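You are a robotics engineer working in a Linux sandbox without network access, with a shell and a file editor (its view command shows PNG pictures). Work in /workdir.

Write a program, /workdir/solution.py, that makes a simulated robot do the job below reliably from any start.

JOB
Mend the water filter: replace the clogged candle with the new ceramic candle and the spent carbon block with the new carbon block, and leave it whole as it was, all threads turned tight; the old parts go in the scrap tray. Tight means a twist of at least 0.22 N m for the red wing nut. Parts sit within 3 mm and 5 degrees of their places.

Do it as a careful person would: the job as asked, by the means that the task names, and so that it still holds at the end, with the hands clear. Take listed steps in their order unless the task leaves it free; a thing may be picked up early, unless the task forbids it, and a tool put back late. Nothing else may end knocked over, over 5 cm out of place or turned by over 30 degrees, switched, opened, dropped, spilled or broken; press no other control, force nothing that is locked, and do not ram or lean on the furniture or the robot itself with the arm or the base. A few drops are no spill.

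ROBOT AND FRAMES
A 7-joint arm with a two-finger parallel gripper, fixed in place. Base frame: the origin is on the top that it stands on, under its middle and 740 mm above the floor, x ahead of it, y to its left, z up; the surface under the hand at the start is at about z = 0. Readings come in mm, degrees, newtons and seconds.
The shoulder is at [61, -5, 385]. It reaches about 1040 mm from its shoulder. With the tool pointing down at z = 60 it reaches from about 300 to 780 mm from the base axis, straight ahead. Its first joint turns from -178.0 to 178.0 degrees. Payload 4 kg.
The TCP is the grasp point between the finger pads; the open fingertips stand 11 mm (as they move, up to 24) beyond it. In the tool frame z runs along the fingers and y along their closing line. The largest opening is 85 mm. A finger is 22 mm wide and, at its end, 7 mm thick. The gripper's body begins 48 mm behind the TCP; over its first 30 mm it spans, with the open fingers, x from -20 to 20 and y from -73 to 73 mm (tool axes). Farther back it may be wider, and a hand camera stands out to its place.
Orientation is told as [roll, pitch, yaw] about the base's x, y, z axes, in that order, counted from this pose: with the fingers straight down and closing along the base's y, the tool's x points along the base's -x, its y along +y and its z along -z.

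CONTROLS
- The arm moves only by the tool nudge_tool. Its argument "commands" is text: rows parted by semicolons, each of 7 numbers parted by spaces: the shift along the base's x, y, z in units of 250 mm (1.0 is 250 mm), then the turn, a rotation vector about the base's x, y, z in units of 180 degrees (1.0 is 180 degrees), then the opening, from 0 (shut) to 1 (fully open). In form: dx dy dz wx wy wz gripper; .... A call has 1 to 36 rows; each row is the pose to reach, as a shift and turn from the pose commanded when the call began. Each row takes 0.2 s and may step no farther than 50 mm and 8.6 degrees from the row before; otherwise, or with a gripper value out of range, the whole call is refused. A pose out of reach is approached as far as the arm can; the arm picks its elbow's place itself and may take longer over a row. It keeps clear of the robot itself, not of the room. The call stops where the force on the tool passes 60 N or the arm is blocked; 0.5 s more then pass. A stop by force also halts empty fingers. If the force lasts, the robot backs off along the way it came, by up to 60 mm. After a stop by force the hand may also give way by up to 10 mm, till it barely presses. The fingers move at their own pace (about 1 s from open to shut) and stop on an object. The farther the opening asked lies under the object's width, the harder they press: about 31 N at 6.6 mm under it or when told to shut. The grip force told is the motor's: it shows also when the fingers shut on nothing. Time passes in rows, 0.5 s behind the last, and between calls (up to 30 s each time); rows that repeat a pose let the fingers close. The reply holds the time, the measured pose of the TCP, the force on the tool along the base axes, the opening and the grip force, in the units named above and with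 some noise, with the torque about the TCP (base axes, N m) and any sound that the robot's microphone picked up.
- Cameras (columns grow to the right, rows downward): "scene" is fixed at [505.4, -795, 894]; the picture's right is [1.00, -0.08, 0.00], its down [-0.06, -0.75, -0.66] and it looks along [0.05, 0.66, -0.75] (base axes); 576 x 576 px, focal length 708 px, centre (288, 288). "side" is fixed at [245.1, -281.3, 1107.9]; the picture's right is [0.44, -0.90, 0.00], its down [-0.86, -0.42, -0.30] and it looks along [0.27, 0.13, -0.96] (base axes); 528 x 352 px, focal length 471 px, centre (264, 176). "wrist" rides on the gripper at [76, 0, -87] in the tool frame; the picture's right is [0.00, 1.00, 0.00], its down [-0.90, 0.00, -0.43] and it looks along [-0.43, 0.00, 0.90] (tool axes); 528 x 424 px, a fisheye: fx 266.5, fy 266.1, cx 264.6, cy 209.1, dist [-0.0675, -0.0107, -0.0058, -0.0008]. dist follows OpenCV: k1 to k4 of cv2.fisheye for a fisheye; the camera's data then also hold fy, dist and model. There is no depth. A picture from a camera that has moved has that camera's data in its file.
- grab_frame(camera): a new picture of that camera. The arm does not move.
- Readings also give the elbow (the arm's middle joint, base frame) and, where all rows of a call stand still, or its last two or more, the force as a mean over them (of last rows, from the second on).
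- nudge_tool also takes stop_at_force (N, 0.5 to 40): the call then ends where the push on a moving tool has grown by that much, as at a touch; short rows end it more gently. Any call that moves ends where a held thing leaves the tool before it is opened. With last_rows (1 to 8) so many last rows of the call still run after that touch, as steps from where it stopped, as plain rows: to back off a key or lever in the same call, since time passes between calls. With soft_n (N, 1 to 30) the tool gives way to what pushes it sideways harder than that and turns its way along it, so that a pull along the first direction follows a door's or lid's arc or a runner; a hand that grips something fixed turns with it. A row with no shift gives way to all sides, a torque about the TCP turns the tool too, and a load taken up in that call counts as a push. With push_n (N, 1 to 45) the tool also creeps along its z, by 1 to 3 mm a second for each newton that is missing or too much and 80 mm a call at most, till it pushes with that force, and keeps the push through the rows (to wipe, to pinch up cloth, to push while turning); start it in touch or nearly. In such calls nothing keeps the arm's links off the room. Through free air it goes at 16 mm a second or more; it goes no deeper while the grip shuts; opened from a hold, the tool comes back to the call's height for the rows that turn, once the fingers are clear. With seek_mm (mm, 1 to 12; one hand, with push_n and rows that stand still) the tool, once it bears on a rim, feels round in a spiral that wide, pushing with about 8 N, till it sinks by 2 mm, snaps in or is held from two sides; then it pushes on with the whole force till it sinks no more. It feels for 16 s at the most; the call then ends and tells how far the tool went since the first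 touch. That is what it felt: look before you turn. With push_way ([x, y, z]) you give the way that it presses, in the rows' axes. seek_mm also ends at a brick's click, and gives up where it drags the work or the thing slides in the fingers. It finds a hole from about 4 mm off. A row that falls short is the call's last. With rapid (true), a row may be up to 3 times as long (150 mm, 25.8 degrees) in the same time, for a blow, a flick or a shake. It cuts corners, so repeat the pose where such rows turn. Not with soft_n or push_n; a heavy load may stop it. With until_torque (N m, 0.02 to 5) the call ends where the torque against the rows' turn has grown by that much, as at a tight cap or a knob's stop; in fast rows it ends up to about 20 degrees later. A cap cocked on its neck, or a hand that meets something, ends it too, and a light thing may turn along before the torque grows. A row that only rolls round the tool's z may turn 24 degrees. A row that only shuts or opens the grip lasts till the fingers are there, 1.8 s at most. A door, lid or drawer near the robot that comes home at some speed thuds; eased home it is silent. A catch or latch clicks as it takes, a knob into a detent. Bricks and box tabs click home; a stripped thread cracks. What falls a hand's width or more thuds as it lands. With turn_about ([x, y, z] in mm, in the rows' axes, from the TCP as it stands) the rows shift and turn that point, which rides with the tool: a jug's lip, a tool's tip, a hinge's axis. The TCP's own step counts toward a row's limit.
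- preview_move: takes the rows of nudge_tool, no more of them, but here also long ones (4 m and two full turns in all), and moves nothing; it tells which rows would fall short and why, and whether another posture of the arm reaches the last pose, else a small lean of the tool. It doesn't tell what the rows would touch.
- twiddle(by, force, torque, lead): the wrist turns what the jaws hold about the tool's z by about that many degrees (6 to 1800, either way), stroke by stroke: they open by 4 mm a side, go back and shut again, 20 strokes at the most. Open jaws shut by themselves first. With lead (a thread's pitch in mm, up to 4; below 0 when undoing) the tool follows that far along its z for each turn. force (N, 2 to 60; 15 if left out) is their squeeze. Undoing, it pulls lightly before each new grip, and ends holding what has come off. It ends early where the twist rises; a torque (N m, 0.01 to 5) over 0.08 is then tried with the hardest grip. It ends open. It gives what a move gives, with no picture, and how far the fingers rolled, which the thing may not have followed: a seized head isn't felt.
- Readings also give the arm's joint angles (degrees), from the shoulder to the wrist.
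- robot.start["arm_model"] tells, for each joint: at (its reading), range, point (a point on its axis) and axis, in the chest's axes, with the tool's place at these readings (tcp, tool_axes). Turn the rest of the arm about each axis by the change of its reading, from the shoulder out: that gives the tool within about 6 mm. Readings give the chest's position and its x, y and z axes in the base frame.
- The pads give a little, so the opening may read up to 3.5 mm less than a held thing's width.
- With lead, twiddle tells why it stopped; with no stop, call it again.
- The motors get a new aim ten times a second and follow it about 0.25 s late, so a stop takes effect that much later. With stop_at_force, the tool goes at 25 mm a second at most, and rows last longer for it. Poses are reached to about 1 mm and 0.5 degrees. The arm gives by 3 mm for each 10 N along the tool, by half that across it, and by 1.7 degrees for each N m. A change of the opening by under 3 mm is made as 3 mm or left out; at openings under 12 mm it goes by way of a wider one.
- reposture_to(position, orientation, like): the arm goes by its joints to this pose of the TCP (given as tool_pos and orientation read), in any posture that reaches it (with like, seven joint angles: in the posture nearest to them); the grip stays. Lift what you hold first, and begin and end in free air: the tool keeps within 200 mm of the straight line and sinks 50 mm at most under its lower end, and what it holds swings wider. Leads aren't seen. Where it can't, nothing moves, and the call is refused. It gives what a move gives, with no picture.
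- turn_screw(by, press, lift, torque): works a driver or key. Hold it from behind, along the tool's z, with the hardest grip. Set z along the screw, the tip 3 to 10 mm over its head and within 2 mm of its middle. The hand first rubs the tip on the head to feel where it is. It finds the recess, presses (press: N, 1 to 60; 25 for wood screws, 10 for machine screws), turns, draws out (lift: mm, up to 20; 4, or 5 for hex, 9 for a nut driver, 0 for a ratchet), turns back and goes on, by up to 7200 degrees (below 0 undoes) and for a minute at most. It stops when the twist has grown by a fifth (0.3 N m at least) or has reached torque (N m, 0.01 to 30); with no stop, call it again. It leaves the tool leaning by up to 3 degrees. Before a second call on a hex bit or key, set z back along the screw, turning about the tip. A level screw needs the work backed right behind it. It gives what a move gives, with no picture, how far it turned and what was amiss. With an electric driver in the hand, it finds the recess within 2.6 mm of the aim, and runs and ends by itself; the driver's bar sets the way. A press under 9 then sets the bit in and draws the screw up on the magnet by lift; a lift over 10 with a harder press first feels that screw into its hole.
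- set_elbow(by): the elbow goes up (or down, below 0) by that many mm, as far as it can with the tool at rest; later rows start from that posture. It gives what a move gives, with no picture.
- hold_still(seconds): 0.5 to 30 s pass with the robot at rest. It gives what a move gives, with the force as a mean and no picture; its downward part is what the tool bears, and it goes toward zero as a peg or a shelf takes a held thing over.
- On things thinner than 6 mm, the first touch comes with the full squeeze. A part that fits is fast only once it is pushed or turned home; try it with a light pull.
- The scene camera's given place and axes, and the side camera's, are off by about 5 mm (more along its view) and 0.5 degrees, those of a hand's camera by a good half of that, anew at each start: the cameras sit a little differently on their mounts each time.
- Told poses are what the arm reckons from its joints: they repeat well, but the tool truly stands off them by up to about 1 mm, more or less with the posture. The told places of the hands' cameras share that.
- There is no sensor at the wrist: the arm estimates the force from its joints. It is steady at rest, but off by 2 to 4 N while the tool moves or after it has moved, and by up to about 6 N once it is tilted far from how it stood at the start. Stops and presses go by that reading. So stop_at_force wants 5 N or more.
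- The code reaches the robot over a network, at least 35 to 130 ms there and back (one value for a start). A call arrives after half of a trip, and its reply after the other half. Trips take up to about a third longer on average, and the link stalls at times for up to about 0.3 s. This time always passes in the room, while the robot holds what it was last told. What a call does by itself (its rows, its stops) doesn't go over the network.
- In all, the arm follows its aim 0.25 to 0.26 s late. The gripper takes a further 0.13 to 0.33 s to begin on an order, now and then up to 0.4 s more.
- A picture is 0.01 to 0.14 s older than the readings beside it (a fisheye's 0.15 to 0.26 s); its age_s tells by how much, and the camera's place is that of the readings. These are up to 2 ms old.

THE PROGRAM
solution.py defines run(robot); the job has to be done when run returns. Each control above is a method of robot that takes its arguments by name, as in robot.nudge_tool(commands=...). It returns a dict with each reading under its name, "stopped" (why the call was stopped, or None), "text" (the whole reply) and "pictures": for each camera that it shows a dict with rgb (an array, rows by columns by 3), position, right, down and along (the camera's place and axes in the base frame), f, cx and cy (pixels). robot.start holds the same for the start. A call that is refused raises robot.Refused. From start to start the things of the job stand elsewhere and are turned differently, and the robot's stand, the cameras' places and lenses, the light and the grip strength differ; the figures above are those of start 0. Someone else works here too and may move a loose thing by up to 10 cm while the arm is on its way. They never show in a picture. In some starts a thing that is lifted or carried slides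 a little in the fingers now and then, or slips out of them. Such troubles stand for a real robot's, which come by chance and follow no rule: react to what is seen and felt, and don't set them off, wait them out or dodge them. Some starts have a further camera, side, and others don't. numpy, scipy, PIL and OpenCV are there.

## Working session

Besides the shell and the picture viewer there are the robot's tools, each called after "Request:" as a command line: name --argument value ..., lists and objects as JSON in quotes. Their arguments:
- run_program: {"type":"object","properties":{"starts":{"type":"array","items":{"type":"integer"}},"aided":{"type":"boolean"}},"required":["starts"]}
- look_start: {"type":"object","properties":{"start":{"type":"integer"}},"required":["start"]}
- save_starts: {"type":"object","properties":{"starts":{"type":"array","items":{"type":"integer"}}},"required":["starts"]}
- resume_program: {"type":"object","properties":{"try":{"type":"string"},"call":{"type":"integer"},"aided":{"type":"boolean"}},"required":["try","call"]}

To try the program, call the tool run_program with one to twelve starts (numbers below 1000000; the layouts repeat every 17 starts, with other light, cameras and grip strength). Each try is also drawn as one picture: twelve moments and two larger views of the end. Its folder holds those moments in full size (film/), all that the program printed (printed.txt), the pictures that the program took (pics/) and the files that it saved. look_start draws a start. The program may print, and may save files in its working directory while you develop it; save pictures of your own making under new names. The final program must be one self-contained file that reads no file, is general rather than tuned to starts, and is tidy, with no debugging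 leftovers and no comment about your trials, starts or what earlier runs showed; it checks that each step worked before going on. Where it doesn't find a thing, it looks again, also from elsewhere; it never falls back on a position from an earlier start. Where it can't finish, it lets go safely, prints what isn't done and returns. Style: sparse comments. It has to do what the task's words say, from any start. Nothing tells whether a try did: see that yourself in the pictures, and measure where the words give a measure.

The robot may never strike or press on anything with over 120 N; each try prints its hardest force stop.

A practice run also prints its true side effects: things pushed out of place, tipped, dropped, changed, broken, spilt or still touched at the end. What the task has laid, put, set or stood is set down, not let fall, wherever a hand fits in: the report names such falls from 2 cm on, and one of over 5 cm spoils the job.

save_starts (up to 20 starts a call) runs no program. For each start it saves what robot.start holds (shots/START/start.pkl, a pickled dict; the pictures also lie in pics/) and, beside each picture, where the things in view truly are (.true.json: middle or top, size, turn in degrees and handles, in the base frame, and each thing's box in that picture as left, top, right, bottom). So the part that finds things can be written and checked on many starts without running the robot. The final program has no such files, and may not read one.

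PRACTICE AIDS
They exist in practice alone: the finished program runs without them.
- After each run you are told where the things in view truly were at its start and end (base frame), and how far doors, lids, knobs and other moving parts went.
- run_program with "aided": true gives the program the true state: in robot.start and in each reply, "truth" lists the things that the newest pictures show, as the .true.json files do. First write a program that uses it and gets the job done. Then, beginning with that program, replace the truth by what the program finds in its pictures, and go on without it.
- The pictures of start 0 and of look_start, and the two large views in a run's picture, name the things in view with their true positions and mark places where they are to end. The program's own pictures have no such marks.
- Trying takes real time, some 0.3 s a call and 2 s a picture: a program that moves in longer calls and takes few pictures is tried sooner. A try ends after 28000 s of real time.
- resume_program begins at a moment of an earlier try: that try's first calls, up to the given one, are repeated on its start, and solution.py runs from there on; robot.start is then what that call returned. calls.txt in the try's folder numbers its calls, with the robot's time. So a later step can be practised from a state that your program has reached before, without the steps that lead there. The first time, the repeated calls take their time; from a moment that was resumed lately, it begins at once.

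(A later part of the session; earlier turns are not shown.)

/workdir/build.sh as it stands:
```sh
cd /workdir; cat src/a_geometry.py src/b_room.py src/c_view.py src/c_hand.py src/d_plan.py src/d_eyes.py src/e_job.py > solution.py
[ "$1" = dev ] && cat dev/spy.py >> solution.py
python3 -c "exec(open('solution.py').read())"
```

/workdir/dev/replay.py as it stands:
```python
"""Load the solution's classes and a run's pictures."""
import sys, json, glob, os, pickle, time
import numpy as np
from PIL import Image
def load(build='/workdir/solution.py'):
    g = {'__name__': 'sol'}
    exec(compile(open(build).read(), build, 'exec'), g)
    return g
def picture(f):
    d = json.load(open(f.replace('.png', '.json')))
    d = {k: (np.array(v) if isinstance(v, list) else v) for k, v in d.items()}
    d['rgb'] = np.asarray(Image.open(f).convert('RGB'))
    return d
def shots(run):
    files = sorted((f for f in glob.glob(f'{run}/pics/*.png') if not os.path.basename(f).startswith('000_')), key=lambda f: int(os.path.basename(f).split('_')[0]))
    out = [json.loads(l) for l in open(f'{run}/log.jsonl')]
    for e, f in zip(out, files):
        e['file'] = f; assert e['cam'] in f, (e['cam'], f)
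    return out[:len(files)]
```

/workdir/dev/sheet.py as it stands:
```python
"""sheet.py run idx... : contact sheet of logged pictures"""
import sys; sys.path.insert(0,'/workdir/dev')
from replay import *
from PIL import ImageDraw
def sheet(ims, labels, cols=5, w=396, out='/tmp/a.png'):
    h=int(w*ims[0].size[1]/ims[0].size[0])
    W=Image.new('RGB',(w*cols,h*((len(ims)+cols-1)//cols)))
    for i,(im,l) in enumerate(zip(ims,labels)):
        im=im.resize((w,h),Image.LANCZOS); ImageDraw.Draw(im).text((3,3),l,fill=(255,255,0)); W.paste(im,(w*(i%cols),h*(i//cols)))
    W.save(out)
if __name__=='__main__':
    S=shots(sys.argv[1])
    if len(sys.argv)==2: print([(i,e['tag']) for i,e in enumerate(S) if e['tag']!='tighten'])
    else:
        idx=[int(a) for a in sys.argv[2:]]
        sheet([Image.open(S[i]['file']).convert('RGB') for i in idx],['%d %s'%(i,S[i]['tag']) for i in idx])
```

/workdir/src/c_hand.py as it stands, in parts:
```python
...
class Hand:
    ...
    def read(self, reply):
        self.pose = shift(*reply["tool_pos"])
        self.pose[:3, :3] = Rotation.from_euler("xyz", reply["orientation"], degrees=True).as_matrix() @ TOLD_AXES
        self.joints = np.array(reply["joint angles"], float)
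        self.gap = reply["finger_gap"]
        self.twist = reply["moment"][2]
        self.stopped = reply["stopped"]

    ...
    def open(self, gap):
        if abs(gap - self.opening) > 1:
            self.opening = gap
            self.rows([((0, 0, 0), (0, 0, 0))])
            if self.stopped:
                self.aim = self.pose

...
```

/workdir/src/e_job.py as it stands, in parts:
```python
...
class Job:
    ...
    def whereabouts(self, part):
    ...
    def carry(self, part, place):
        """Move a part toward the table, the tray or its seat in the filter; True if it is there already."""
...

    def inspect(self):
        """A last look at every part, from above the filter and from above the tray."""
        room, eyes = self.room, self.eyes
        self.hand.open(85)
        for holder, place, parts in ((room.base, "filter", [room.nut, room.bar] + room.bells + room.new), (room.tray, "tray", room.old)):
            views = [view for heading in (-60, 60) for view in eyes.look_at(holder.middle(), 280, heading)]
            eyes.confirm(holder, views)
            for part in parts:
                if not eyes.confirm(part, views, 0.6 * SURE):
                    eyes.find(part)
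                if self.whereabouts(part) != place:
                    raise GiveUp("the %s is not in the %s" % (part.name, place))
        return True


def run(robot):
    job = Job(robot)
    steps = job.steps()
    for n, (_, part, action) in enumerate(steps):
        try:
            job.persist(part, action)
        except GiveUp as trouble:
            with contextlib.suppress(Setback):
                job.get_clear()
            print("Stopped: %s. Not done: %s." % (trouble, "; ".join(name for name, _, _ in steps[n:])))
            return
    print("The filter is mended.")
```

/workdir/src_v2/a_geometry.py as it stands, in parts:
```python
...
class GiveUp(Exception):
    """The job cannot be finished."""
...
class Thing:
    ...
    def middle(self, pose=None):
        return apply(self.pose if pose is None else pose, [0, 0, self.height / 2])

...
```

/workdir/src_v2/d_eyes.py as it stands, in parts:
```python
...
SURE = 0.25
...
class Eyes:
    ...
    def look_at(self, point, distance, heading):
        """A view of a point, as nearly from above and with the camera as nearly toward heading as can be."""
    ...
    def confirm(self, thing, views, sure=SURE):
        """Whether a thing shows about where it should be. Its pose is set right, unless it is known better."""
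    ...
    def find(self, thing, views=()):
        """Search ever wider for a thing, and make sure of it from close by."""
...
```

```bash
cd /workdir && python3 - <<'EOF'
def sub(f,a,b):
    s=open(f).read(); assert s.count(a)==1,(f,a,s.count(a)); open(f,'w').write(s.replace(a,b))
J='src/e_job.py'
s=open(J).read(); a=s.index('    def inspect(self):'); b=s.index('def run(robot):')
s=s[:a]+'''    def inspect(self):
        """A last look at the clamp and into the tray; an old part that has left the tray goes back in."""
        room, eyes = self.room, self.eyes
        self.hand.open(85)
        for holder, parts in ((room.base, [room.nut, room.bar]), (room.tray, room.old)):
            views = [view for heading in (-60, 60) for view in eyes.look_at(holder.middle(), 250, heading)]
            eyes.confirm(holder, views)
            for part in parts:
                if not eyes.confirm(part, views, 0.6 * SURE):
                    eyes.find(part)
        if any(self.whereabouts(part) != "filter" for part in (room.nut, room.bar)):
            raise GiveUp("the clamp is out of place")
        return all(self.carry(part, "tray") for part in room.old)


'''+s[b:]
open(J,'w').write(s)
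EOF
sh build.sh dev; grep -H "moved [0-9][0-9]\|moved [5-9]\.\|ALSO" runs/01[579]*/printed.txt | cut -c1-220 | head -20; grep -B6 -A12 "Setback: the clamp bar" runs/019_start20/printed.txt | cut -c1-200
```

```text
runs/017_start1/printed.txt:   check wing nut moved 7.0 [337.0, -154.0, 178.0] -91.0 0 t=749 real 1131
runs/017_start10/printed.txt:   check wing nut moved 7.0 [692.0, -236.0, 178.0] 38.0 0 t=836 real 1146
runs/017_start2/printed.txt:   check wing nut moved 7.0 [442.0, -274.0, 178.0] -86.0 0 t=716 real 1095
runs/017_start7/printed.txt:   check wing nut moved 7.0 [279.0, -280.0, 178.0] -93.0 0 t=754 real 1098
runs/019_start20/printed.txt:   check clamp bar moved 51.2 [400.0, -20.0, 6.0] -14.0 0 t=469 real 591
runs/019_start20/printed.txt:   check wing nut moved 7.0 [610.0, -187.0, 178.0] 60.0 0 t=770 real 1159
runs/019_start21/printed.txt:   check wing nut moved 7.0 [485.0, -200.0, 178.0] -146.0 0 t=721 real 1085
runs/019_start23/printed.txt:   check wing nut moved 7.0 [397.0, -100.0, 178.0] -127.0 0 t=743 real 1137
runs/019_start25/printed.txt:   check wing nut moved 7.6 [420.0, -262.0, 178.0] 54.0 0 t=757 real 1104
runs/019_start26/printed.txt:   check wing nut moved 12.2 [593.0, -120.0, 185.0] 76.0 0 t=292 real 444
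runs/019_start26/printed.txt:   ALSO MOVED clamp bar [{'name': 'clamp bar', 'centre': [593.0, -119.0, 163.0], 'size': [152.0, 26.0, 12.0], 'yaw': -36.0, 'tilt': 0, 'foot_top_z': [157.0, 169.0]}]
runs/019_start26/printed.txt:   ALSO MOVED candle's bell [{'name': 'filter bell', 'centre': [548.0, -86.0, 98.0], 'size': [60.0, 58.0, 135.0], 'yaw': -37.0, 'tilt': 0, 'foot_top_z': [30.0, 165.0]}, {'name': 'filter bell'
runs/019_start26/printed.txt:   ALSO MOVED carbon block's bell [{'name': 'filter bell', 'centre': [548.0, -86.0, 98.0], 'size': [60.0, 58.0, 135.0], 'yaw': -37.0, 'tilt': 0, 'foot_top_z': [30.0, 165.0]}, {'name': 'filter
runs/019_start26/printed.txt:   ALSO MOVED clogged candle [{'name': 'clogged candle', 'centre': [548.0, -86.0, 85.0], 'size': [42.0, 40.0, 110.0], 'yaw': -37.0, 'tilt': 0, 'foot_top_z': [30.0, 140.0]}]
runs/019_start26/printed.txt:   ALSO MOVED spent carbon block [{'name': 'spent carbon block', 'centre': [638.0, -154.0, 84.0], 'size': [42.0, 40.0, 107.0], 'yaw': -37.0, 'tilt': 0, 'foot_top_z': [30.0, 137.0]}]
runs/019_start26/printed.txt:   check wing nut moved 26.1 [592.0, -120.0, 185.0] 77.0 0 t=315 real 466
runs/019_start26/printed.txt:   ALSO MOVED clamp bar [{'name': 'clamp bar', 'centre': [593.0, -120.0, 163.0], 'size': [152.0, 26.0, 12.0], 'yaw': -37.0, 'tilt': 0, 'foot_top_z': [157.0, 169.0]}]
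runs/019_start26/printed.txt:   ALSO MOVED candle's bell [{'name': 'filter bell', 'centre': [548.0, -86.0, 98.0], 'size': [60.0, 58.0, 135.0], 'yaw': -37.0, 'tilt': 0, 'foot_top_z': [30.0, 165.0]}, {'name': 'filter bell'
runs/019_start26/printed.txt:   ALSO MOVED carbon block's bell [{'name': 'filter bell', 'centre': [548.0, -86.0, 98.0], 'size': [60.0, 58.0, 135.0], 'yaw': -37.0, 'tilt': 0, 'foot_top_z': [30.0, 165.0]}, {'name': 'filter
runs/019_start26/printed.txt:   ALSO MOVED clogged candle [{'name': 'clogged candle', 'centre': [547.0, -86.0, 85.0], 'size': [42.0, 40.0, 110.0], 'yaw': -37.0, 'tilt': 0, 'foot_top_z': [30.0, 140.0]}]
   held carbon block's bell off [-0.4  0.3  0.5] tilt 0 expected 0 gap 59.2
   insert 0 0 high -0.1
   check carbon block's bell moved 0.4 [656.0, -220.0, 98.0] -36.0 0 t=449 real 573
Step: put back the clamp bar
   check clamp bar moved 0.0 [400.0, -21.0, 6.0] -15.0 0 t=457 real 580
   check clamp bar moved 0.0 [400.0, -21.0, 6.0] -15.0 0 t=461 real 583
Setback: the clamp bar slipped out.
   check clamp bar moved 51.2 [400.0, -20.0, 6.0] -14.0 0 t=469 real 591
   check clamp bar moved 0.0 [400.0, -20.0, 6.0] -14.0 0 t=471 real 593
   check clamp bar moved 0.0 [400.0, -20.0, 6.0] -14.0 0 t=473 real 595
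   check clamp bar moved 0.0 [400.0, -20.0, 6.0] -14.0 0 t=476 real 598
   held clamp bar off [-0.2  0.1 -0.2] tilt 0 expected 0 gap 26.0
   held clamp bar off [-0.1 -0.1  0. ] tilt 0 expected 0 gap 26.0
   insert 0 0 high 0.0
   check clamp bar moved 1.1 [611.0, -187.0, 163.0] -36.0 0 t=492 real 622
Step: put back the wing nut
   check wing nut moved 0.0 [540.0, -360.0, 9.0] 172.0 0 t=498 real 628
   check wing nut moved 0.0 [540.0, -360.0, 9.0] 172.0 0 t=501 real 631
   held wing nut off [ 0.1  0.3 -0.5] tilt 0 expected 0 gap 16.4
```

Request:
run_program --starts '[20,26,48,49,50,51,52,53,54,55,56,57]' --aided true

```text
start 20: the program ran to its end; ended at 1280 s after 837 calls; force stops 0; side effects: none; picture: runs/022_start20/film.png
truly, at the start (base frame, mm): filter base middle [621.0, -186.0, 94.0], turned -36.0 degrees; new ceramic candle middle [442.0, -192.0, 55.0], turned 84.0 degrees; filter bell middle [564.0, -153.0, 98.0], turned -36.0 degrees; new carbon block middle [432.0, 121.0, 54.0], turned -74.0 degrees; filter bell middle [657.0, -220.0, 98.0], turned -36.0 degrees; clamp bar middle [610.0, -187.0, 163.0], turned -36.0 degrees; red wing nut middle [610.0, -187.0, 178.0], turned -36.0 degrees; clogged candle middle [564.0, -153.0, 85.0], turned -36.0 degrees; spent carbon block middle [657.0, -220.0, 84.0], turned -36.0 degrees; twin scrap top [792.0, -410.0, 4.0], turned -45.0 degrees; leaflet middle [589.0, 225.0, 133.0], turned -35.0 degrees
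truly, at the end (base frame, mm): filter base middle [621.0, -186.0, 94.0], turned -36.0 degrees; new ceramic candle middle [564.0, -153.0, 85.0], turned 109.0 degrees; filter bell middle [565.0, -154.0, 98.0], turned -34.0 degrees; new carbon block middle [656.0, -220.0, 84.0], turned 26.0 degrees; filter bell middle [657.0, -220.0, 98.0], turned -106.0 degrees; clamp bar middle [610.0, -187.0, 163.0], turned -36.0 degrees; red wing nut middle [610.0, -187.0, 178.0], turned -91.0 degrees; clogged candle middle [750.0, -367.0, 59.0], turned -60.0 degrees; spent carbon block middle [825.0, -442.0, 58.0], turned -135.0 degrees; twin scrap top [792.0, -410.0, 4.0], turned -45.0 degrees; scrap tray middle [792.0, -410.0, 18.0], turned -45.0 degrees
[306] Setback: the new carbon block slipped out.
[448] Setback: the carbon block's bell does not go into its seat.
[837] The filter is mended.
sim 1280 s, real 1536 s

start 26: the program ran to its end; ended at 964 s after 658 calls; force stops 0; side effects: none; picture: runs/022_start26/film.png
truly, at the start (base frame, mm): filter base middle [602.0, -131.0, 94.0], turned -42.0 degrees; new ceramic candle middle [464.0, 34.0, 55.0], turned -78.0 degrees; filter bell middle [550.0, -91.0, 98.0], turned -42.0 degrees; new carbon block middle [269.0, 73.0, 54.0], turned -68.0 degrees; filter bell middle [634.0, -168.0, 98.0], turned -42.0 degrees; clamp bar middle [592.0, -130.0, 163.0], turned -42.0 degrees; red wing nut middle [592.0, -130.0, 178.0], turned -42.0 degrees; clogged candle middle [550.0, -91.0, 85.0], turned -42.0 degrees; spent carbon block middle [634.0, -168.0, 84.0], turned -42.0 degrees; twin scrap top [757.0, -375.0, 4.0], turned -45.0 degrees
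truly, at the end (base frame, mm): filter base middle [602.0, -131.0, 94.0], turned -43.0 degrees; new ceramic candle middle [549.0, -91.0, 85.0], turned -90.0 degrees; filter bell middle [549.0, -91.0, 98.0], turned -42.0 degrees; new carbon block middle [634.0, -168.0, 84.0], turned -80.0 degrees; filter bell middle [634.0, -168.0, 97.0], turned -43.0 degrees; clamp bar middle [592.0, -130.0, 163.0], turned -43.0 degrees; red wing nut middle [592.0, -130.0, 178.0], turned -114.0 degrees; clogged candle middle [725.0, -342.0, 59.0], turned -60.0 degrees; spent carbon block middle [748.0, -404.0, 58.0], turned 60.0 degrees; twin scrap top [757.0, -375.0, 4.0], turned -45.0 degrees; scrap tray middle [757.0, -375.0, 18.0], turned -45.0 degrees
[658] The filter is mended.
sim 964 s, real 1318 s

start 48: the program ran to its end; ended at 951 s after 664 calls; force stops 0; side effects: none; picture: runs/022_start48/film.png
truly, at the start (base frame, mm): filter base middle [434.0, -183.0, 94.0], turned -50.0 degrees; new ceramic candle middle [446.0, 30.0, 55.0], turned -74.0 degrees; filter bell middle [387.0, -137.0, 98.0], turned -50.0 degrees; new carbon block middle [258.0, -66.0, 54.0], turned 41.0 degrees; filter bell middle [460.0, -224.0, 98.0], turned -50.0 degrees; clamp bar middle [424.0, -181.0, 163.0], turned -50.0 degrees; red wing nut middle [424.0, -181.0, 178.0], turned -50.0 degrees; clogged candle middle [387.0, -137.0, 85.0], turned -50.0 degrees; spent carbon block middle [460.0, -224.0, 84.0], turned -50.0 degrees; twin scrap top [686.0, -375.0, 4.0], turned -45.0 degrees
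truly, at the end (base frame, mm): filter base middle [434.0, -183.0, 94.0], turned -50.0 degrees; new ceramic candle middle [386.0, -137.0, 85.0], turned -95.0 degrees; filter bell middle [387.0, -137.0, 98.0], turned -49.0 degrees; new carbon block middle [460.0, -224.0, 84.0], turned 36.0 degrees; filter bell middle [460.0, -224.0, 97.0], turned -50.0 degrees; clamp bar middle [424.0, -181.0, 163.0], turned -50.0 degrees; red wing nut middle [424.0, -181.0, 178.0], turned -118.0 degrees; clogged candle middle [654.0, -342.0, 59.0], turned -60.0 degrees; spent carbon block middle [719.0, -406.0, 58.0], turned 60.0 degrees; twin scrap top [686.0, -375.0, 4.0], turned -45.0 degrees; scrap tray middle [686.0, -375.0, 18.0], turned -45.0 degrees
[664] The filter is mended.
sim 951 s, real 1254 s

start 49: the program ran to its end; ended at 99 s after 48 calls; force stops 0; side effects: none; picture: runs/022_start49/film.png
truly, at the start (base frame, mm): filter base middle [136.0, -313.0, 94.0], turned -91.0 degrees; new ceramic candle middle [252.0, -144.0, 55.0], turned -149.0 degrees; filter bell middle [131.0, -247.0, 98.0], turned -91.0 degrees; new carbon block middle [319.0, -489.0, 54.0], turned 159.0 degrees; filter bell middle [129.0, -361.0, 98.0], turned -91.0 degrees; clamp bar middle [130.0, -304.0, 163.0], turned -91.0 degrees; red wing nut middle [130.0, -304.0, 178.0], turned -91.0 degrees; clogged candle middle [131.0, -247.0, 85.0], turned -91.0 degrees; spent carbon block middle [129.0, -361.0, 84.0], turned -91.0 degrees; twin scrap top [220.0, -650.0, 4.0], turned -90.0 degrees; leaflet middle [581.0, -178.0, 133.0], turned -92.0 degrees
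truly, at the end (base frame, mm): filter base middle [136.0, -313.0, 94.0], turned -91.0 degrees; new ceramic candle middle [252.0, -144.0, 55.0], turned -149.0 degrees; filter bell middle [131.0, -247.0, 98.0], turned -91.0 degrees; new carbon block middle [319.0, -489.0, 54.0], turned 159.0 degrees; filter bell middle [129.0, -361.0, 98.0], turned -91.0 degrees; clamp bar middle [130.0, -304.0, 163.0], turned -91.0 degrees; red wing nut middle [130.0, -304.0, 178.0], turned -91.0 degrees; clogged candle middle [131.0, -247.0, 85.0], turned -91.0 degrees; spent carbon block middle [129.0, -361.0, 84.0], turned -91.0 degrees; twin scrap top [220.0, -650.0, 4.0], turned -90.0 degrees; scrap tray middle [220.0, -650.0, 18.0], turned -90.0 degrees; leaflet middle [581.0, -178.0, 133.0], turned -92.0 degrees
[48] Stopped: the new candle cannot be reached. Not done: set out the new candle; set out the new carbon block; take off the wing nut; take off the clamp bar; take off the candle's bell; take off the carbon block's bell; scrap the clogged candle; fit the new candle; scrap the spent carbon block; fit the new carbon block; put back the candle's bell; put back the carbon block's bell; put back the clamp bar; put back the wing nut; tighten the wing nut; check the result.
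sim 99 s, real 98 s

start 50: the program ran to its end; ended at 1397 s after 961 calls; force stops 0; side effects: none; picture: runs/022_start50/film.png
truly, at the start (base frame, mm): filter base middle [359.0, 366.0, 94.0], turned 105.0 degrees; new ceramic candle middle [135.0, 294.0, 55.0], turned 173.0 degrees; filter bell middle [382.0, 304.0, 98.0], turned 105.0 degrees; new carbon block middle [249.0, 132.0, 54.0], turned -55.0 degrees; filter bell middle [352.0, 414.0, 98.0], turned 105.0 degrees; clamp bar middle [367.0, 359.0, 163.0], turned 105.0 degrees; red wing nut middle [367.0, 359.0, 178.0], turned 105.0 degrees; clogged candle middle [382.0, 304.0, 85.0], turned 105.0 degrees; spent carbon block middle [352.0, 414.0, 84.0], turned 105.0 degrees; twin scrap top [516.0, 615.0, 4.0], turned 45.0 degrees; leaflet middle [-87.0, 417.0, 133.0], turned 49.0 degrees
truly, at the end (base frame, mm): filter base middle [359.0, 366.0, 94.0], turned 105.0 degrees; new ceramic candle middle [382.0, 304.0, 85.0], turned 175.0 degrees; filter bell middle [382.0, 304.0, 98.0], turned -148.0 degrees; new carbon block middle [353.0, 414.0, 84.0], turned 64.0 degrees; filter bell middle [353.0, 414.0, 97.0], turned -30.0 degrees; clamp bar middle [367.0, 360.0, 163.0], turned 105.0 degrees; red wing nut middle [367.0, 359.0, 178.0], turned 37.0 degrees; clogged candle middle [473.0, 573.0, 59.0], turned 90.0 degrees; spent carbon block middle [547.0, 648.0, 58.0], turned -165.0 degrees; twin scrap top [516.0, 615.0, 4.0], turned 45.0 degrees; scrap tray middle [516.0, 615.0, 18.0], turned 45.0 degrees
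[166] Setback: the candle's bell slipped out.
[191] Setback: the candle's bell slipped out.
[444] Setback: the candle's bell does not go into its seat.
[483] Setback: the candle's bell slipped out.
[637] Setback: the carbon block's bell does not go into its seat.
[708] Setback: the clamp bar slipped out.
[958] The filter is mended.
sim 1397 s, real 1748 s

start 51: the program ran to its end; ended at 981 s after 645 calls; force stops 0; side effects: none; picture: runs/022_start51/film.png
truly, at the start (base frame, mm): filter base middle [614.0, -102.0, 94.0], turned -56.0 degrees; new ceramic candle middle [274.0, -116.0, 55.0], turned 129.0 degrees; filter bell middle [572.0, -51.0, 98.0], turned -56.0 degrees; new carbon block middle [454.0, 81.0, 54.0], turned 12.0 degrees; filter bell middle [636.0, -145.0, 98.0], turned -56.0 degrees; clamp bar middle [604.0, -98.0, 163.0], turned -56.0 degrees; red wing nut middle [604.0, -98.0, 178.0], turned -56.0 degrees; clogged candle middle [572.0, -51.0, 85.0], turned -56.0 degrees; spent carbon block middle [636.0, -145.0, 84.0], turned -56.0 degrees; twin scrap top [757.0, -375.0, 4.0], turned -45.0 degrees
truly, at the end (base frame, mm): filter base middle [614.0, -102.0, 94.0], turned -56.0 degrees; new ceramic candle middle [572.0, -51.0, 85.0], turned -123.0 degrees; filter bell middle [572.0, -50.0, 98.0], turned -55.0 degrees; new carbon block middle [635.0, -145.0, 84.0], turned 31.0 degrees; filter bell middle [635.0, -145.0, 97.0], turned -56.0 degrees; clamp bar middle [604.0, -98.0, 163.0], turned -56.0 degrees; red wing nut middle [604.0, -98.0, 178.0], turned -122.0 degrees; clogged candle middle [725.0, -342.0, 59.0], turned -75.0 degrees; spent carbon block middle [750.0, -404.0, 58.0], turned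 60.0 degrees; twin scrap top [757.0, -375.0, 4.0], turned -45.0 degrees; scrap tray middle [757.0, -375.0, 18.0], turned -45.0 degrees
[644] The filter is mended.
sim 981 s, real 1241 s

start 52: the program ran to its end; ended at 913 s after 638 calls; force stops 0; side effects: none; picture: runs/022_start52/film.png
truly, at the start (base frame, mm): filter base middle [347.0, -154.0, 94.0], turned -35.0 degrees; new ceramic candle middle [224.0, 13.0, 55.0], turned 37.0 degrees; filter bell middle [290.0, -121.0, 98.0], turned -35.0 degrees; new carbon block middle [238.0, 229.0, 54.0], turned 27.0 degrees; filter bell middle [383.0, -187.0, 98.0], turned -35.0 degrees; clamp bar middle [337.0, -154.0, 163.0], turned -35.0 degrees; red wing nut middle [337.0, -154.0, 178.0], turned -35.0 degrees; clogged candle middle [290.0, -121.0, 85.0], turned -35.0 degrees; spent carbon block middle [383.0, -187.0, 84.0], turned -35.0 degrees; twin scrap top [615.0, -304.0, 4.0], turned -45.0 degrees
truly, at the end (base frame, mm): filter base middle [347.0, -154.0, 94.0], turned -36.0 degrees; new ceramic candle middle [290.0, -121.0, 85.0], turned 106.0 degrees; filter bell middle [290.0, -120.0, 98.0], turned -36.0 degrees; new carbon block middle [383.0, -187.0, 84.0], turned -84.0 degrees; filter bell middle [383.0, -188.0, 97.0], turned -35.0 degrees; clamp bar middle [337.0, -154.0, 163.0], turned -36.0 degrees; red wing nut middle [337.0, -154.0, 178.0], turned -100.0 degrees; clogged candle middle [649.0, -336.0, 59.0], turned -45.0 degrees; spent carbon block middle [585.0, -272.0, 58.0], turned -60.0 degrees; twin scrap top [615.0, -304.0, 4.0], turned -45.0 degrees; scrap tray middle [615.0, -304.0, 18.0], turned -45.0 degrees
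[638] The filter is mended.
sim 913 s, real 1203 s

start 53: the program ran to its end; ended at 896 s after 593 calls; force stops 0; side effects: none; picture: runs/022_start53/film.png
truly, at the start (base frame, mm): filter base middle [452.0, -273.0, 94.0], turned -27.0 degrees; new ceramic candle middle [294.0, -97.0, 55.0], turned 134.0 degrees; filter bell middle [391.0, -248.0, 98.0], turned -27.0 degrees; new carbon block middle [630.0, -166.0, 54.0], turned 167.0 degrees; filter bell middle [493.0, -301.0, 98.0], turned -27.0 degrees; clamp bar middle [442.0, -274.0, 163.0], turned -27.0 degrees; red wing nut middle [442.0, -274.0, 178.0], turned -27.0 degrees; clogged candle middle [391.0, -248.0, 85.0], turned -27.0 degrees; spent carbon block middle [493.0, -301.0, 84.0], turned -27.0 degrees; twin scrap top [721.0, -410.0, 4.0], turned -45.0 degrees
truly, at the end (base frame, mm): filter base middle [452.0, -273.0, 94.0], turned -27.0 degrees; new ceramic candle middle [391.0, -248.0, 85.0], turned 2.0 degrees; filter bell middle [392.0, -248.0, 98.0], turned -27.0 degrees; new carbon block middle [493.0, -301.0, 84.0], turned 20.0 degrees; filter bell middle [493.0, -301.0, 98.0], turned -28.0 degrees; clamp bar middle [442.0, -275.0, 163.0], turned -27.0 degrees; red wing nut middle [442.0, -275.0, 178.0], turned -79.0 degrees; clogged candle middle [678.0, -366.0, 59.0], turned -15.0 degrees; spent carbon block middle [733.0, -421.0, 58.0], turned 90.0 degrees; twin scrap top [721.0, -410.0, 4.0], turned -45.0 degrees; scrap tray middle [721.0, -410.0, 18.0], turned -45.0 degrees
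[593] The filter is mended.
sim 896 s, real 1163 s

start 54: the program ran to its end; ended at 896 s after 606 calls; force stops 0; side effects: none; picture: runs/022_start54/film.png
truly, at the start (base frame, mm): filter base middle [621.0, -186.0, 94.0], turned -36.0 degrees; new ceramic candle middle [442.0, -192.0, 55.0], turned 84.0 degrees; filter bell middle [564.0, -153.0, 98.0], turned -36.0 degrees; new carbon block middle [432.0, 121.0, 54.0], turned -74.0 degrees; filter bell middle [657.0, -220.0, 98.0], turned -36.0 degrees; clamp bar middle [610.0, -187.0, 163.0], turned -36.0 degrees; red wing nut middle [610.0, -187.0, 178.0], turned -36.0 degrees; clogged candle middle [564.0, -153.0, 85.0], turned -36.0 degrees; spent carbon block middle [657.0, -220.0, 84.0], turned -36.0 degrees; twin scrap top [792.0, -410.0, 4.0], turned -45.0 degrees
truly, at the end (base frame, mm): filter base middle [621.0, -186.0, 94.0], turned -36.0 degrees; new ceramic candle middle [564.0, -153.0, 85.0], turned 107.0 degrees; filter bell middle [564.0, -153.0, 98.0], turned -36.0 degrees; new carbon block middle [657.0, -220.0, 84.0], turned 24.0 degrees; filter bell middle [657.0, -221.0, 98.0], turned -36.0 degrees; clamp bar middle [611.0, -187.0, 163.0], turned -36.0 degrees; red wing nut middle [610.0, -187.0, 178.0], turned -81.0 degrees; clogged candle middle [750.0, -367.0, 59.0], turned -60.0 degrees; spent carbon block middle [826.0, -442.0, 58.0], turned -135.0 degrees; twin scrap top [792.0, -410.0, 4.0], turned -45.0 degrees; scrap tray middle [792.0, -410.0, 18.0], turned -45.0 degrees
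[606] The filter is mended.
sim 896 s, real 1182 s

start 55: the program ran to its end; ended at 895 s after 614 calls; force stops 0; side effects: none; picture: runs/022_start55/film.png
truly, at the start (base frame, mm): filter base middle [494.0, -206.0, 94.0], turned -67.0 degrees; new ceramic candle middle [596.0, 40.0, 55.0], turned 23.0 degrees; filter bell middle [463.0, -148.0, 98.0], turned -67.0 degrees; new carbon block middle [379.0, -27.0, 54.0], turned 76.0 degrees; filter bell middle [508.0, -253.0, 98.0], turned -67.0 degrees; clamp bar middle [485.0, -200.0, 163.0], turned -67.0 degrees; red wing nut middle [485.0, -200.0, 178.0], turned -67.0 degrees; clogged candle middle [463.0, -148.0, 85.0], turned -67.0 degrees; spent carbon block middle [508.0, -253.0, 84.0], turned -67.0 degrees; twin scrap top [757.0, -375.0, 4.0], turned -45.0 degrees
truly, at the end (base frame, mm): filter base middle [494.0, -206.0, 94.0], turned -67.0 degrees; new ceramic candle middle [463.0, -147.0, 85.0], turned 16.0 degrees; filter bell middle [463.0, -148.0, 98.0], turned -66.0 degrees; new carbon block middle [508.0, -253.0, 84.0], turned 54.0 degrees; filter bell middle [507.0, -253.0, 97.0], turned -67.0 degrees; clamp bar middle [486.0, -201.0, 163.0], turned -67.0 degrees; red wing nut middle [485.0, -200.0, 178.0], turned -128.0 degrees; clogged candle middle [726.0, -343.0, 59.0], turned -75.0 degrees; spent carbon block middle [748.0, -404.0, 58.0], turned 60.0 degrees; twin scrap top [757.0, -375.0, 4.0], turned -45.0 degrees; scrap tray middle [757.0, -375.0, 18.0], turned -45.0 degrees
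[614] The filter is mended.
sim 895 s, real 1194 s

start 56: the program ran to its end; ended at 939 s after 634 calls; force stops 0; side effects: none; picture: runs/022_start56/film.png
truly, at the start (base frame, mm): filter base middle [608.0, -118.0, 94.0], turned -21.0 degrees; new ceramic candle middle [534.0, 108.0, 55.0], turned 123.0 degrees; filter bell middle [544.0, -100.0, 98.0], turned -21.0 degrees; new carbon block middle [382.0, -127.0, 54.0], turned 156.0 degrees; filter bell middle [650.0, -142.0, 98.0], turned -21.0 degrees; clamp bar middle [597.0, -121.0, 163.0], turned -21.0 degrees; red wing nut middle [597.0, -121.0, 178.0], turned -21.0 degrees; clogged candle middle [544.0, -100.0, 85.0], turned -21.0 degrees; spent carbon block middle [650.0, -142.0, 84.0], turned -21.0 degrees; twin scrap top [757.0, -375.0, 4.0], turned -45.0 degrees
truly, at the end (base frame, mm): filter base middle [608.0, -118.0, 94.0], turned -21.0 degrees; new ceramic candle middle [544.0, -100.0, 85.0], turned 147.0 degrees; filter bell middle [544.0, -100.0, 98.0], turned -22.0 degrees; new carbon block middle [650.0, -142.0, 84.0], turned -165.0 degrees; filter bell middle [650.0, -142.0, 97.0], turned -17.0 degrees; clamp bar middle [597.0, -121.0, 163.0], turned -21.0 degrees; red wing nut middle [597.0, -121.0, 178.0], turned -84.0 degrees; clogged candle middle [724.0, -342.0, 59.0], turned -45.0 degrees; spent carbon block middle [790.0, -406.0, 58.0], turned 105.0 degrees; twin scrap top [757.0, -375.0, 4.0], turned -45.0 degrees; scrap tray middle [757.0, -375.0, 18.0], turned -45.0 degrees
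[634] The filter is mended.
sim 938 s, real 1231 s

start 57: the program ran to its end; ended at 925 s after 639 calls; force stops 0; side effects: none; picture: runs/022_start57/film.png
truly, at the start (base frame, mm): filter base middle [408.0, -102.0, 94.0], turned -48.0 degrees; new ceramic candle middle [296.0, 157.0, 55.0], turned 168.0 degrees; filter bell middle [359.0, -58.0, 98.0], turned -48.0 degrees; new carbon block middle [244.0, 44.0, 54.0], turned -165.0 degrees; filter bell middle [435.0, -143.0, 98.0], turned -48.0 degrees; clamp bar middle [397.0, -100.0, 163.0], turned -48.0 degrees; red wing nut middle [397.0, -100.0, 178.0], turned -48.0 degrees; clogged candle middle [359.0, -58.0, 85.0], turned -48.0 degrees; spent carbon block middle [435.0, -143.0, 84.0], turned -48.0 degrees; twin scrap top [651.0, -269.0, 4.0], turned -45.0 degrees; leaflet middle [535.0, 332.0, 133.0], turned -55.0 degrees
truly, at the end (base frame, mm): filter base middle [408.0, -103.0, 94.0], turned -48.0 degrees; new ceramic candle middle [359.0, -58.0, 85.0], turned 120.0 degrees; filter bell middle [359.0, -58.0, 98.0], turned -48.0 degrees; new carbon block middle [435.0, -143.0, 84.0], turned 177.0 degrees; filter bell middle [435.0, -143.0, 98.0], turned -48.0 degrees; clamp bar middle [398.0, -101.0, 163.0], turned -48.0 degrees; red wing nut middle [397.0, -100.0, 178.0], turned -99.0 degrees; clogged candle middle [683.0, -300.0, 59.0], turned -60.0 degrees; spent carbon block middle [620.0, -237.0, 58.0], turned -60.0 degrees; twin scrap top [651.0, -269.0, 4.0], turned -45.0 degrees; scrap tray middle [651.0, -269.0, 18.0], turned -45.0 degrees
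[639] The filter is mended.
sim 925 s, real 1204 s
```

```bash
cd /workdir && cut -c1-200 runs/022_start49/debug.txt | head -24; echo; sed -n '/^ 29[0-9] /,/^ 34[0-9] /p' runs/022_start20/debug.txt | cut -c1-170 | sed 's/   */ /g'; echo ...; sed -n '/^ 37[0-9] /,/^ 5[2-9][0-9] /p' runs/022_start20/debug.txt | cut -c1-170 | sed 's/   */ /g' | head -80
```

```text
   0    0  guesses filter base 3 [123.2, -305.5, 0.0]0 [87.0, -282.7, 0.0]0 [106.7, -274.6, 0.0]0
  16   22  guesses filter base 5 [132.3, -309.1, 0.0]0 [191.0, -275.6, 0.0]0 [80.7, -248.0, 0.0]0
  16   22  calibrate [132.3, -309.1, 0.0] (v,v,v,v,v)
  31   62    calib share 0.67
  31   62  -> True mount [0.4, 3.6, 5.3] base [129.9, -304.6, 0.0] -90.8 nut err [-0.0, -0.5, 0.0] tilt 0/0
  31   62  find scrap tray (v,v,v,v,v)
  31   62    guesses scrap tray 5 [221.1, -648.6, 0.0]0 [247.4, -675.3, 0.0]0 [193.7, -647.0, 0.0]0
  31   62    examine scrap tray
  35   71    -> (0.70,[221.1, -650.5, 0.0]) [221.1, -648.6, 0.0] err 1.8
  35   71  -> None [221.1, -650.5, 0.0] err 1.2
  35   71  find new candle (v,v,v,v,v)
  35   71    guesses new candle 5 [501.5, -277.4, 20.0]90 [186.3, -93.2, 20.0]90 [234.9, -155.4, 20.0]90
  35   71    examine new candle
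  43   89    -> (0.25,[502.4, -277.4, 20.0]) [501.5, -277.4, 20.0] err [247.9, -187.8, -35.0] tilt 0/90
  43   89  -> None [502.4, -277.4, 20.0] err [249.0, -187.9, -35.0] tilt 0/90
  43   89  find new carbon block (v,v,v,v,v)
  43   89    guesses new carbon block 5 [319.4, -490.1, 0.0]0 [261.0, -488.3, 20.4]90 [336.0, -490.7, 20.4]90
  43   89    examine new carbon block
  47   98    -> (0.62,[319.4, -490.6, 0.0]) [319.4, -490.1, 0.0] err [0.4, -1.1, -0.5] tilt 0/0
  47   98  -> None [319.4, -490.6, 0.0] err [0.4, -1.6, -0.5] tilt 0/0
  47   98  carry new candle table
  47   98  get_clear
  48   99  Stopped: the new candle cannot be reached. Not done: set out the new candle; set out the new carbon block; take off the wing nut; take off the clamp bar; take off the candle's bell; take of

 290 452 feel stop 6.0 above aim
 295 457 confirm scrap tray True 0.54 shift [-0.1, -0.1] err 0.1
 295 457 confirm spent carbon block True 0.70 shift [-0.0, -0.2] err [0.3, -0.5, -0.5] tilt 0/0
 295 457 check spent carbon block 0.23 [825.3, -442.5, 4.0] err [0.3, -0.5, -0.5] tilt 0/0
 295 457 -> False
 295 457 carry spent carbon block tray
 295 457 -> True
 295 457 carry new carbon block filter
 295 457 plan new carbon block filter ([431.5, 121.1, 86.0],[656.3, -219.5, 30.0],filter)
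 300 469 confirm new carbon block True 0.68 shift [-0.1, -0.3] err [-0.6, -0.2, -0.5] tilt 0/0
 300 469 check new carbon block 0.32 [431.4, 120.8, 0.0] err [-0.6, -0.2, -0.5] tilt 0/0
 304 474 confirm new carbon block True 0.64 shift [0.1, 0.5] err [-0.5, 0.3, -0.5] tilt 0/0
 306 477 Setback: the new carbon block slipped out.
 306 477 get_clear
 308 481 find new carbon block
 319 499 guesses new carbon block 4 [433.7, 120.0, 0.0]0 [430.1, 195.6, 20.4]90 [373.6, 167.9, 20.4]90
 319 499 examine new carbon block
 322 507 -> (0.63,[434.1, 121.1, 0.0]) [433.7, 120.0, 0.0] err [-0.3, -1.0, -0.5] tilt 0/0
 322 507 -> None [434.1, 121.1, 0.0] err [0.1, 0.1, -0.5] tilt 0/0
 322 507 carry new carbon block filter
 322 507 plan new carbon block filter ([434.1, 121.1, 86.0],[656.3, -219.5, 30.0],filter)
 328 518 confirm new carbon block True 0.67 shift [-0.3, -0.7] err [-0.2, -0.7, -0.5] tilt 0/0
 328 518 check new carbon block 0.77 [433.8, 120.3, 0.0] err [-0.2, -0.7, -0.5] tilt 0/0
 332 523 confirm new carbon block True 0.64 shift [-0.0, 0.5] err [-0.2, -0.2, -0.5] tilt 0/0
 337 529 check_load 0.00 [434.0, 120.6, 55.6] err [-0.0, -0.4, 0.1] tilt 0/0 grip [14.3, -0.0, 84.5]
 341 539 confirm filter base True 0.57 shift [-0.2, -0.4] 
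...
 372 582 feel stop 5.2 above aim
 372 582 insert candle's bell [563.7, -153.5, 136.3] 124.00 None
 377 587 confirm filter base True 0.63 shift [-0.0, 0.4] 
 377 587 confirm candle's bell True 0.66 shift [0.1, -0.0] err [-0.9, 0.4, -0.5] tilt 0/0
 377 587 check candle's bell 0.00 [564.1, -153.6, 30.0] err [-0.9, 0.4, -0.5] tilt 0/0
 377 587 -> False
 377 587 carry candle's bell filter
 377 587 -> True
 377 587 carry carbon block's bell filter
 377 587 plan carbon block's bell filter ([499.6, -259.6, 106.0],[656.3, -219.5, 30.0],filter)
 381 592 confirm carbon block's bell True 0.70 shift [0.5, -0.0] err [0.1, 0.4, -0.5] tilt 0/0
 381 592 check carbon block's bell 0.49 [500.1, -259.6, 0.0] err [0.1, 0.4, -0.5] tilt 0/0
 386 597 confirm carbon block's bell True 0.66 shift [-0.6, 0.1] err [-0.5, 0.5, -0.5] tilt 0/0
 390 602 check_load 0.00 [499.8, -259.7, 54.9] err [-1.2, 1.3, 0.4] tilt 0/0 grip [-0.1, 0.2, 106.3]
 396 610 confirm filter base True 0.55 shift [0.1, -0.4] 
 396 610 check_load filter base 0.00 [609.9, -186.5, 0.0] [657.4, -219.4, 154.0] err [-0.7, -0.4, -0.5] tilt 0/0 grip [1.3, 0.2, 106.7]
 399 617 feel stop 10.7 above aim
 402 620 feel stop 10.9 above aim
 405 623 feel stop 10.7 above aim
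 408 626 feel stop 10.6 above aim
 411 628 feel stop 10.5 above aim
 414 631 feel stop 10.3 above aim
 417 634 feel stop 9.8 above aim
 420 637 feel stop 10.9 above aim
 423 640 feel stop 10.9 above aim
 426 642 feel stop 10.4 above aim
 429 645 feel stop 9.9 above aim
 432 648 feel stop 9.6 above aim
 435 651 feel stop 9.3 above aim
 438 654 feel stop 9.6 above aim
 441 657 feel stop 9.5 above aim
 444 660 feel stop 9.9 above aim
 447 662 feel stop 10.1 above aim
 448 663 Setback: the carbon block's bell does not go into its seat.
 448 663 get_clear
 448 663 set_down
 451 666 check_load 0.00 [656.2, -219.4, 145.6] err [-6.9, 1.1, -4.9] tilt 4/1 grip [-7.6, 0.2, 114.7]
 456 673 check_load None 0.00 [418.6, -278.1, 46.2] err [-6.4, 6.7, -13.3] tilt 5/0 grip [-9.9, 0.2, 123.5]
 460 678 feel stop 13.6 above aim
 463 682 find carbon block's bell
 473 703 guesses carbon block's bell 4 [417.7, -84.3, 29.2]90 [606.8, -247.7, 0.0]0 [558.3, -265.2, 29.2]90
 473 703 examine carbon block's bell
 480 725 -> (0.14,[419.7, -81.4, 29.2]) [417.7, -84.3, 29.2] err [-91.8, 31.3, -68.8] tilt 0/90
 480 725 examine carbon block's bell
 483 730 -> (0.04,[610.1, -237.4, 0.0]) [606.8, -247.7, 0.0] err [41.8, -93.7, -30.5] tilt 0/0
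 483 730 examine carbon block's bell
 489 745 -> (0.11,[569.8, -262.7, 29.2]) [558.3, -265.2, 29.2] err [-36.5, -50.7, -68.8] tilt 0/90
 508 771 guesses carbon block's bell 10 [549.9, -269.2, 29.2]90 [464.5, -238.6, 29.2]90 [430.7, -91.1, 29.2]90
 508 771 examine carbon block's bell
 515 797 -> (0.09,[565.3, -266.2, 29.2]) [549.9, -269.2, 29.2] err [-33.4, -50.2, -68.8] tilt 0/90
 515 797 examine carbon block's bell
 521 815 -> (0.11,[467.4, -243.6, 29.2]) [464.5, -238.6, 29.2] err [-60.2, -30.4, -68.8] tilt 0/90
```

```bash
cd /workdir && python3 dev/sheet.py runs/022_start49 | cut -c1-700; python3 dev/sheet.py runs/022_start49 0 1 2 3 4 11 12 13; sed -n '/^39[6-9] /,/^412 /p' runs/022_start20/calls.log | cut -c1-150
```

```text
[(0, ''), (1, ''), (2, ''), (3, ''), (4, ''), (5, 'calibrate '), (6, 'calibrate '), (7, 'calibrate '), (8, 'calibrate '), (9, 'calibrate '), (10, 'examine scrap tray'), (11, 'examine new candle'), (12, 'examine new candle'), (13, 'examine new carbon block')]
397 nudge 610.9 [655.1,-219.2,259.9] [-0.1,0.1,174.6] [1.1,0.9,-0.4] [-0.18,0.22,0.12] 58.3 36.6 j=[-20, 52, 0, 53, 0, 76, 15] 
398 nudge 611.6 [655.2,-219.4,252.5] [-0.1,0.0,174.6] [1.6,0.4,-0.2] [-0.13,0.19,0.01] 58.3 36.2 j=[-20, 52, 0, 53, 0, 75, 15] 
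399 nudge 617.3 [655.8,-219.6,142.4] [-0.1,0.1,174.6] [1.5,0.1,0.1] [-0.05,0.22,0.09] 58.3 36.2 j=[-20, 59, 0, 60, 0, 61, 15] stopped in row 25: the f
400 nudge 618.1 [654.6,-219.4,146.2] [-0.1,0.0,174.6] [1.2,0.3,-1.6] [-0.06,0.07,0.05] 58.3 35.7 j=[-20, 58, 0, 60, 0, 61, 15] 
401 nudge 618.9 [656.7,-219.8,145.6] [0.0,-0.3,174.6] [-0.8,-0.5,0.0] [-0.07,0.17,0.08] 58.3 35.8 j=[-20, 59, 0, 59, 0, 62, 15] 
402 nudge 620.1 [657.5,-219.5,142.6] [-0.1,-0.3,174.7] [0.0,-1.2,1.2] [0.14,-0.04,0.05] 58.3 36.1 j=[-20, 59, 0, 59, 0, 62, 15] stopped in row 3: the 
403 nudge 620.8 [657.5,-219.5,146.6] [0.0,-0.3,174.6] [-0.5,-1.0,-0.4] [0.15,-0.11,-0.04] 58.3 35.8 j=[-20, 59, 0, 59, 0, 62, 15] 
404 nudge 621.6 [656.3,-217.9,146.6] [0.2,-0.3,174.6] [0.2,-2.4,1.3] [0.16,0.01,-0.05] 58.3 36.3 j=[-20, 59, 0, 60, 0, 62, 15] 
405 nudge 622.9 [656.6,-218.4,142.4] [0.2,-0.3,174.7] [0.7,-2.8,1.0] [0.2,0.19,-0.04] 58.3 36.2 j=[-20, 59, 0, 60, 0, 62, 15] stopped in row 3: the fo
406 nudge 623.6 [656.6,-217.6,147.1] [0.2,-0.3,174.6] [1.3,-2.6,-0.8] [0.13,0.31,-0.09] 58.3 36.8 j=[-20, 58, 0, 60, 0, 62, 15] 
407 nudge 624.4 [655.1,-217.3,147.5] [0.2,0.1,174.6] [3.8,-2.1,-1.0] [0.05,0.22,-0.09] 58.3 36.3 j=[-20, 58, 0, 61, 0, 61, 15] 
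408 nudge 625.7 [654.5,-218.0,142.3] [0.2,0.2,174.6] [1.8,-1.9,-0.2] [0.03,-0.1,-0.01] 58.3 36.7 j=[-20, 58, 0, 61, 0, 60, 15] stopped in row 3: the f
409 nudge 626.5 [654.2,-217.9,146.5] [0.1,-0.2,174.5] [0.8,-2.8,-0.6] [0.0,-0.05,-0.08] 58.3 35.8 j=[-20, 58, 0, 60, 0, 62, 15] 
410 nudge 627.2 [653.7,-218.8,146.5] [-0.2,0.1,174.6] [1.8,-0.5,-1.4] [0.12,-0.23,-0.07] 58.3 35.8 j=[-20, 58, 0, 61, 0, 61, 15] 
411 nudge 628.5 [653.3,-219.3,142.2] [-0.2,0.2,174.5] [2.2,-0.5,1.2] [0.09,0.05,0.05] 58.3 35.9 j=[-21, 58, 0, 61, 0, 60, 15] stopped in row 3: the fo
412 nudge 629.3 [652.7,-219.3,146.0] [-0.2,0.3,174.5] [3.2,-0.8,-1.4] [0.15,0.1,-0.03] 58.3 36.2 j=[-21, 58, 0, 61, 0, 61, 15] 
```

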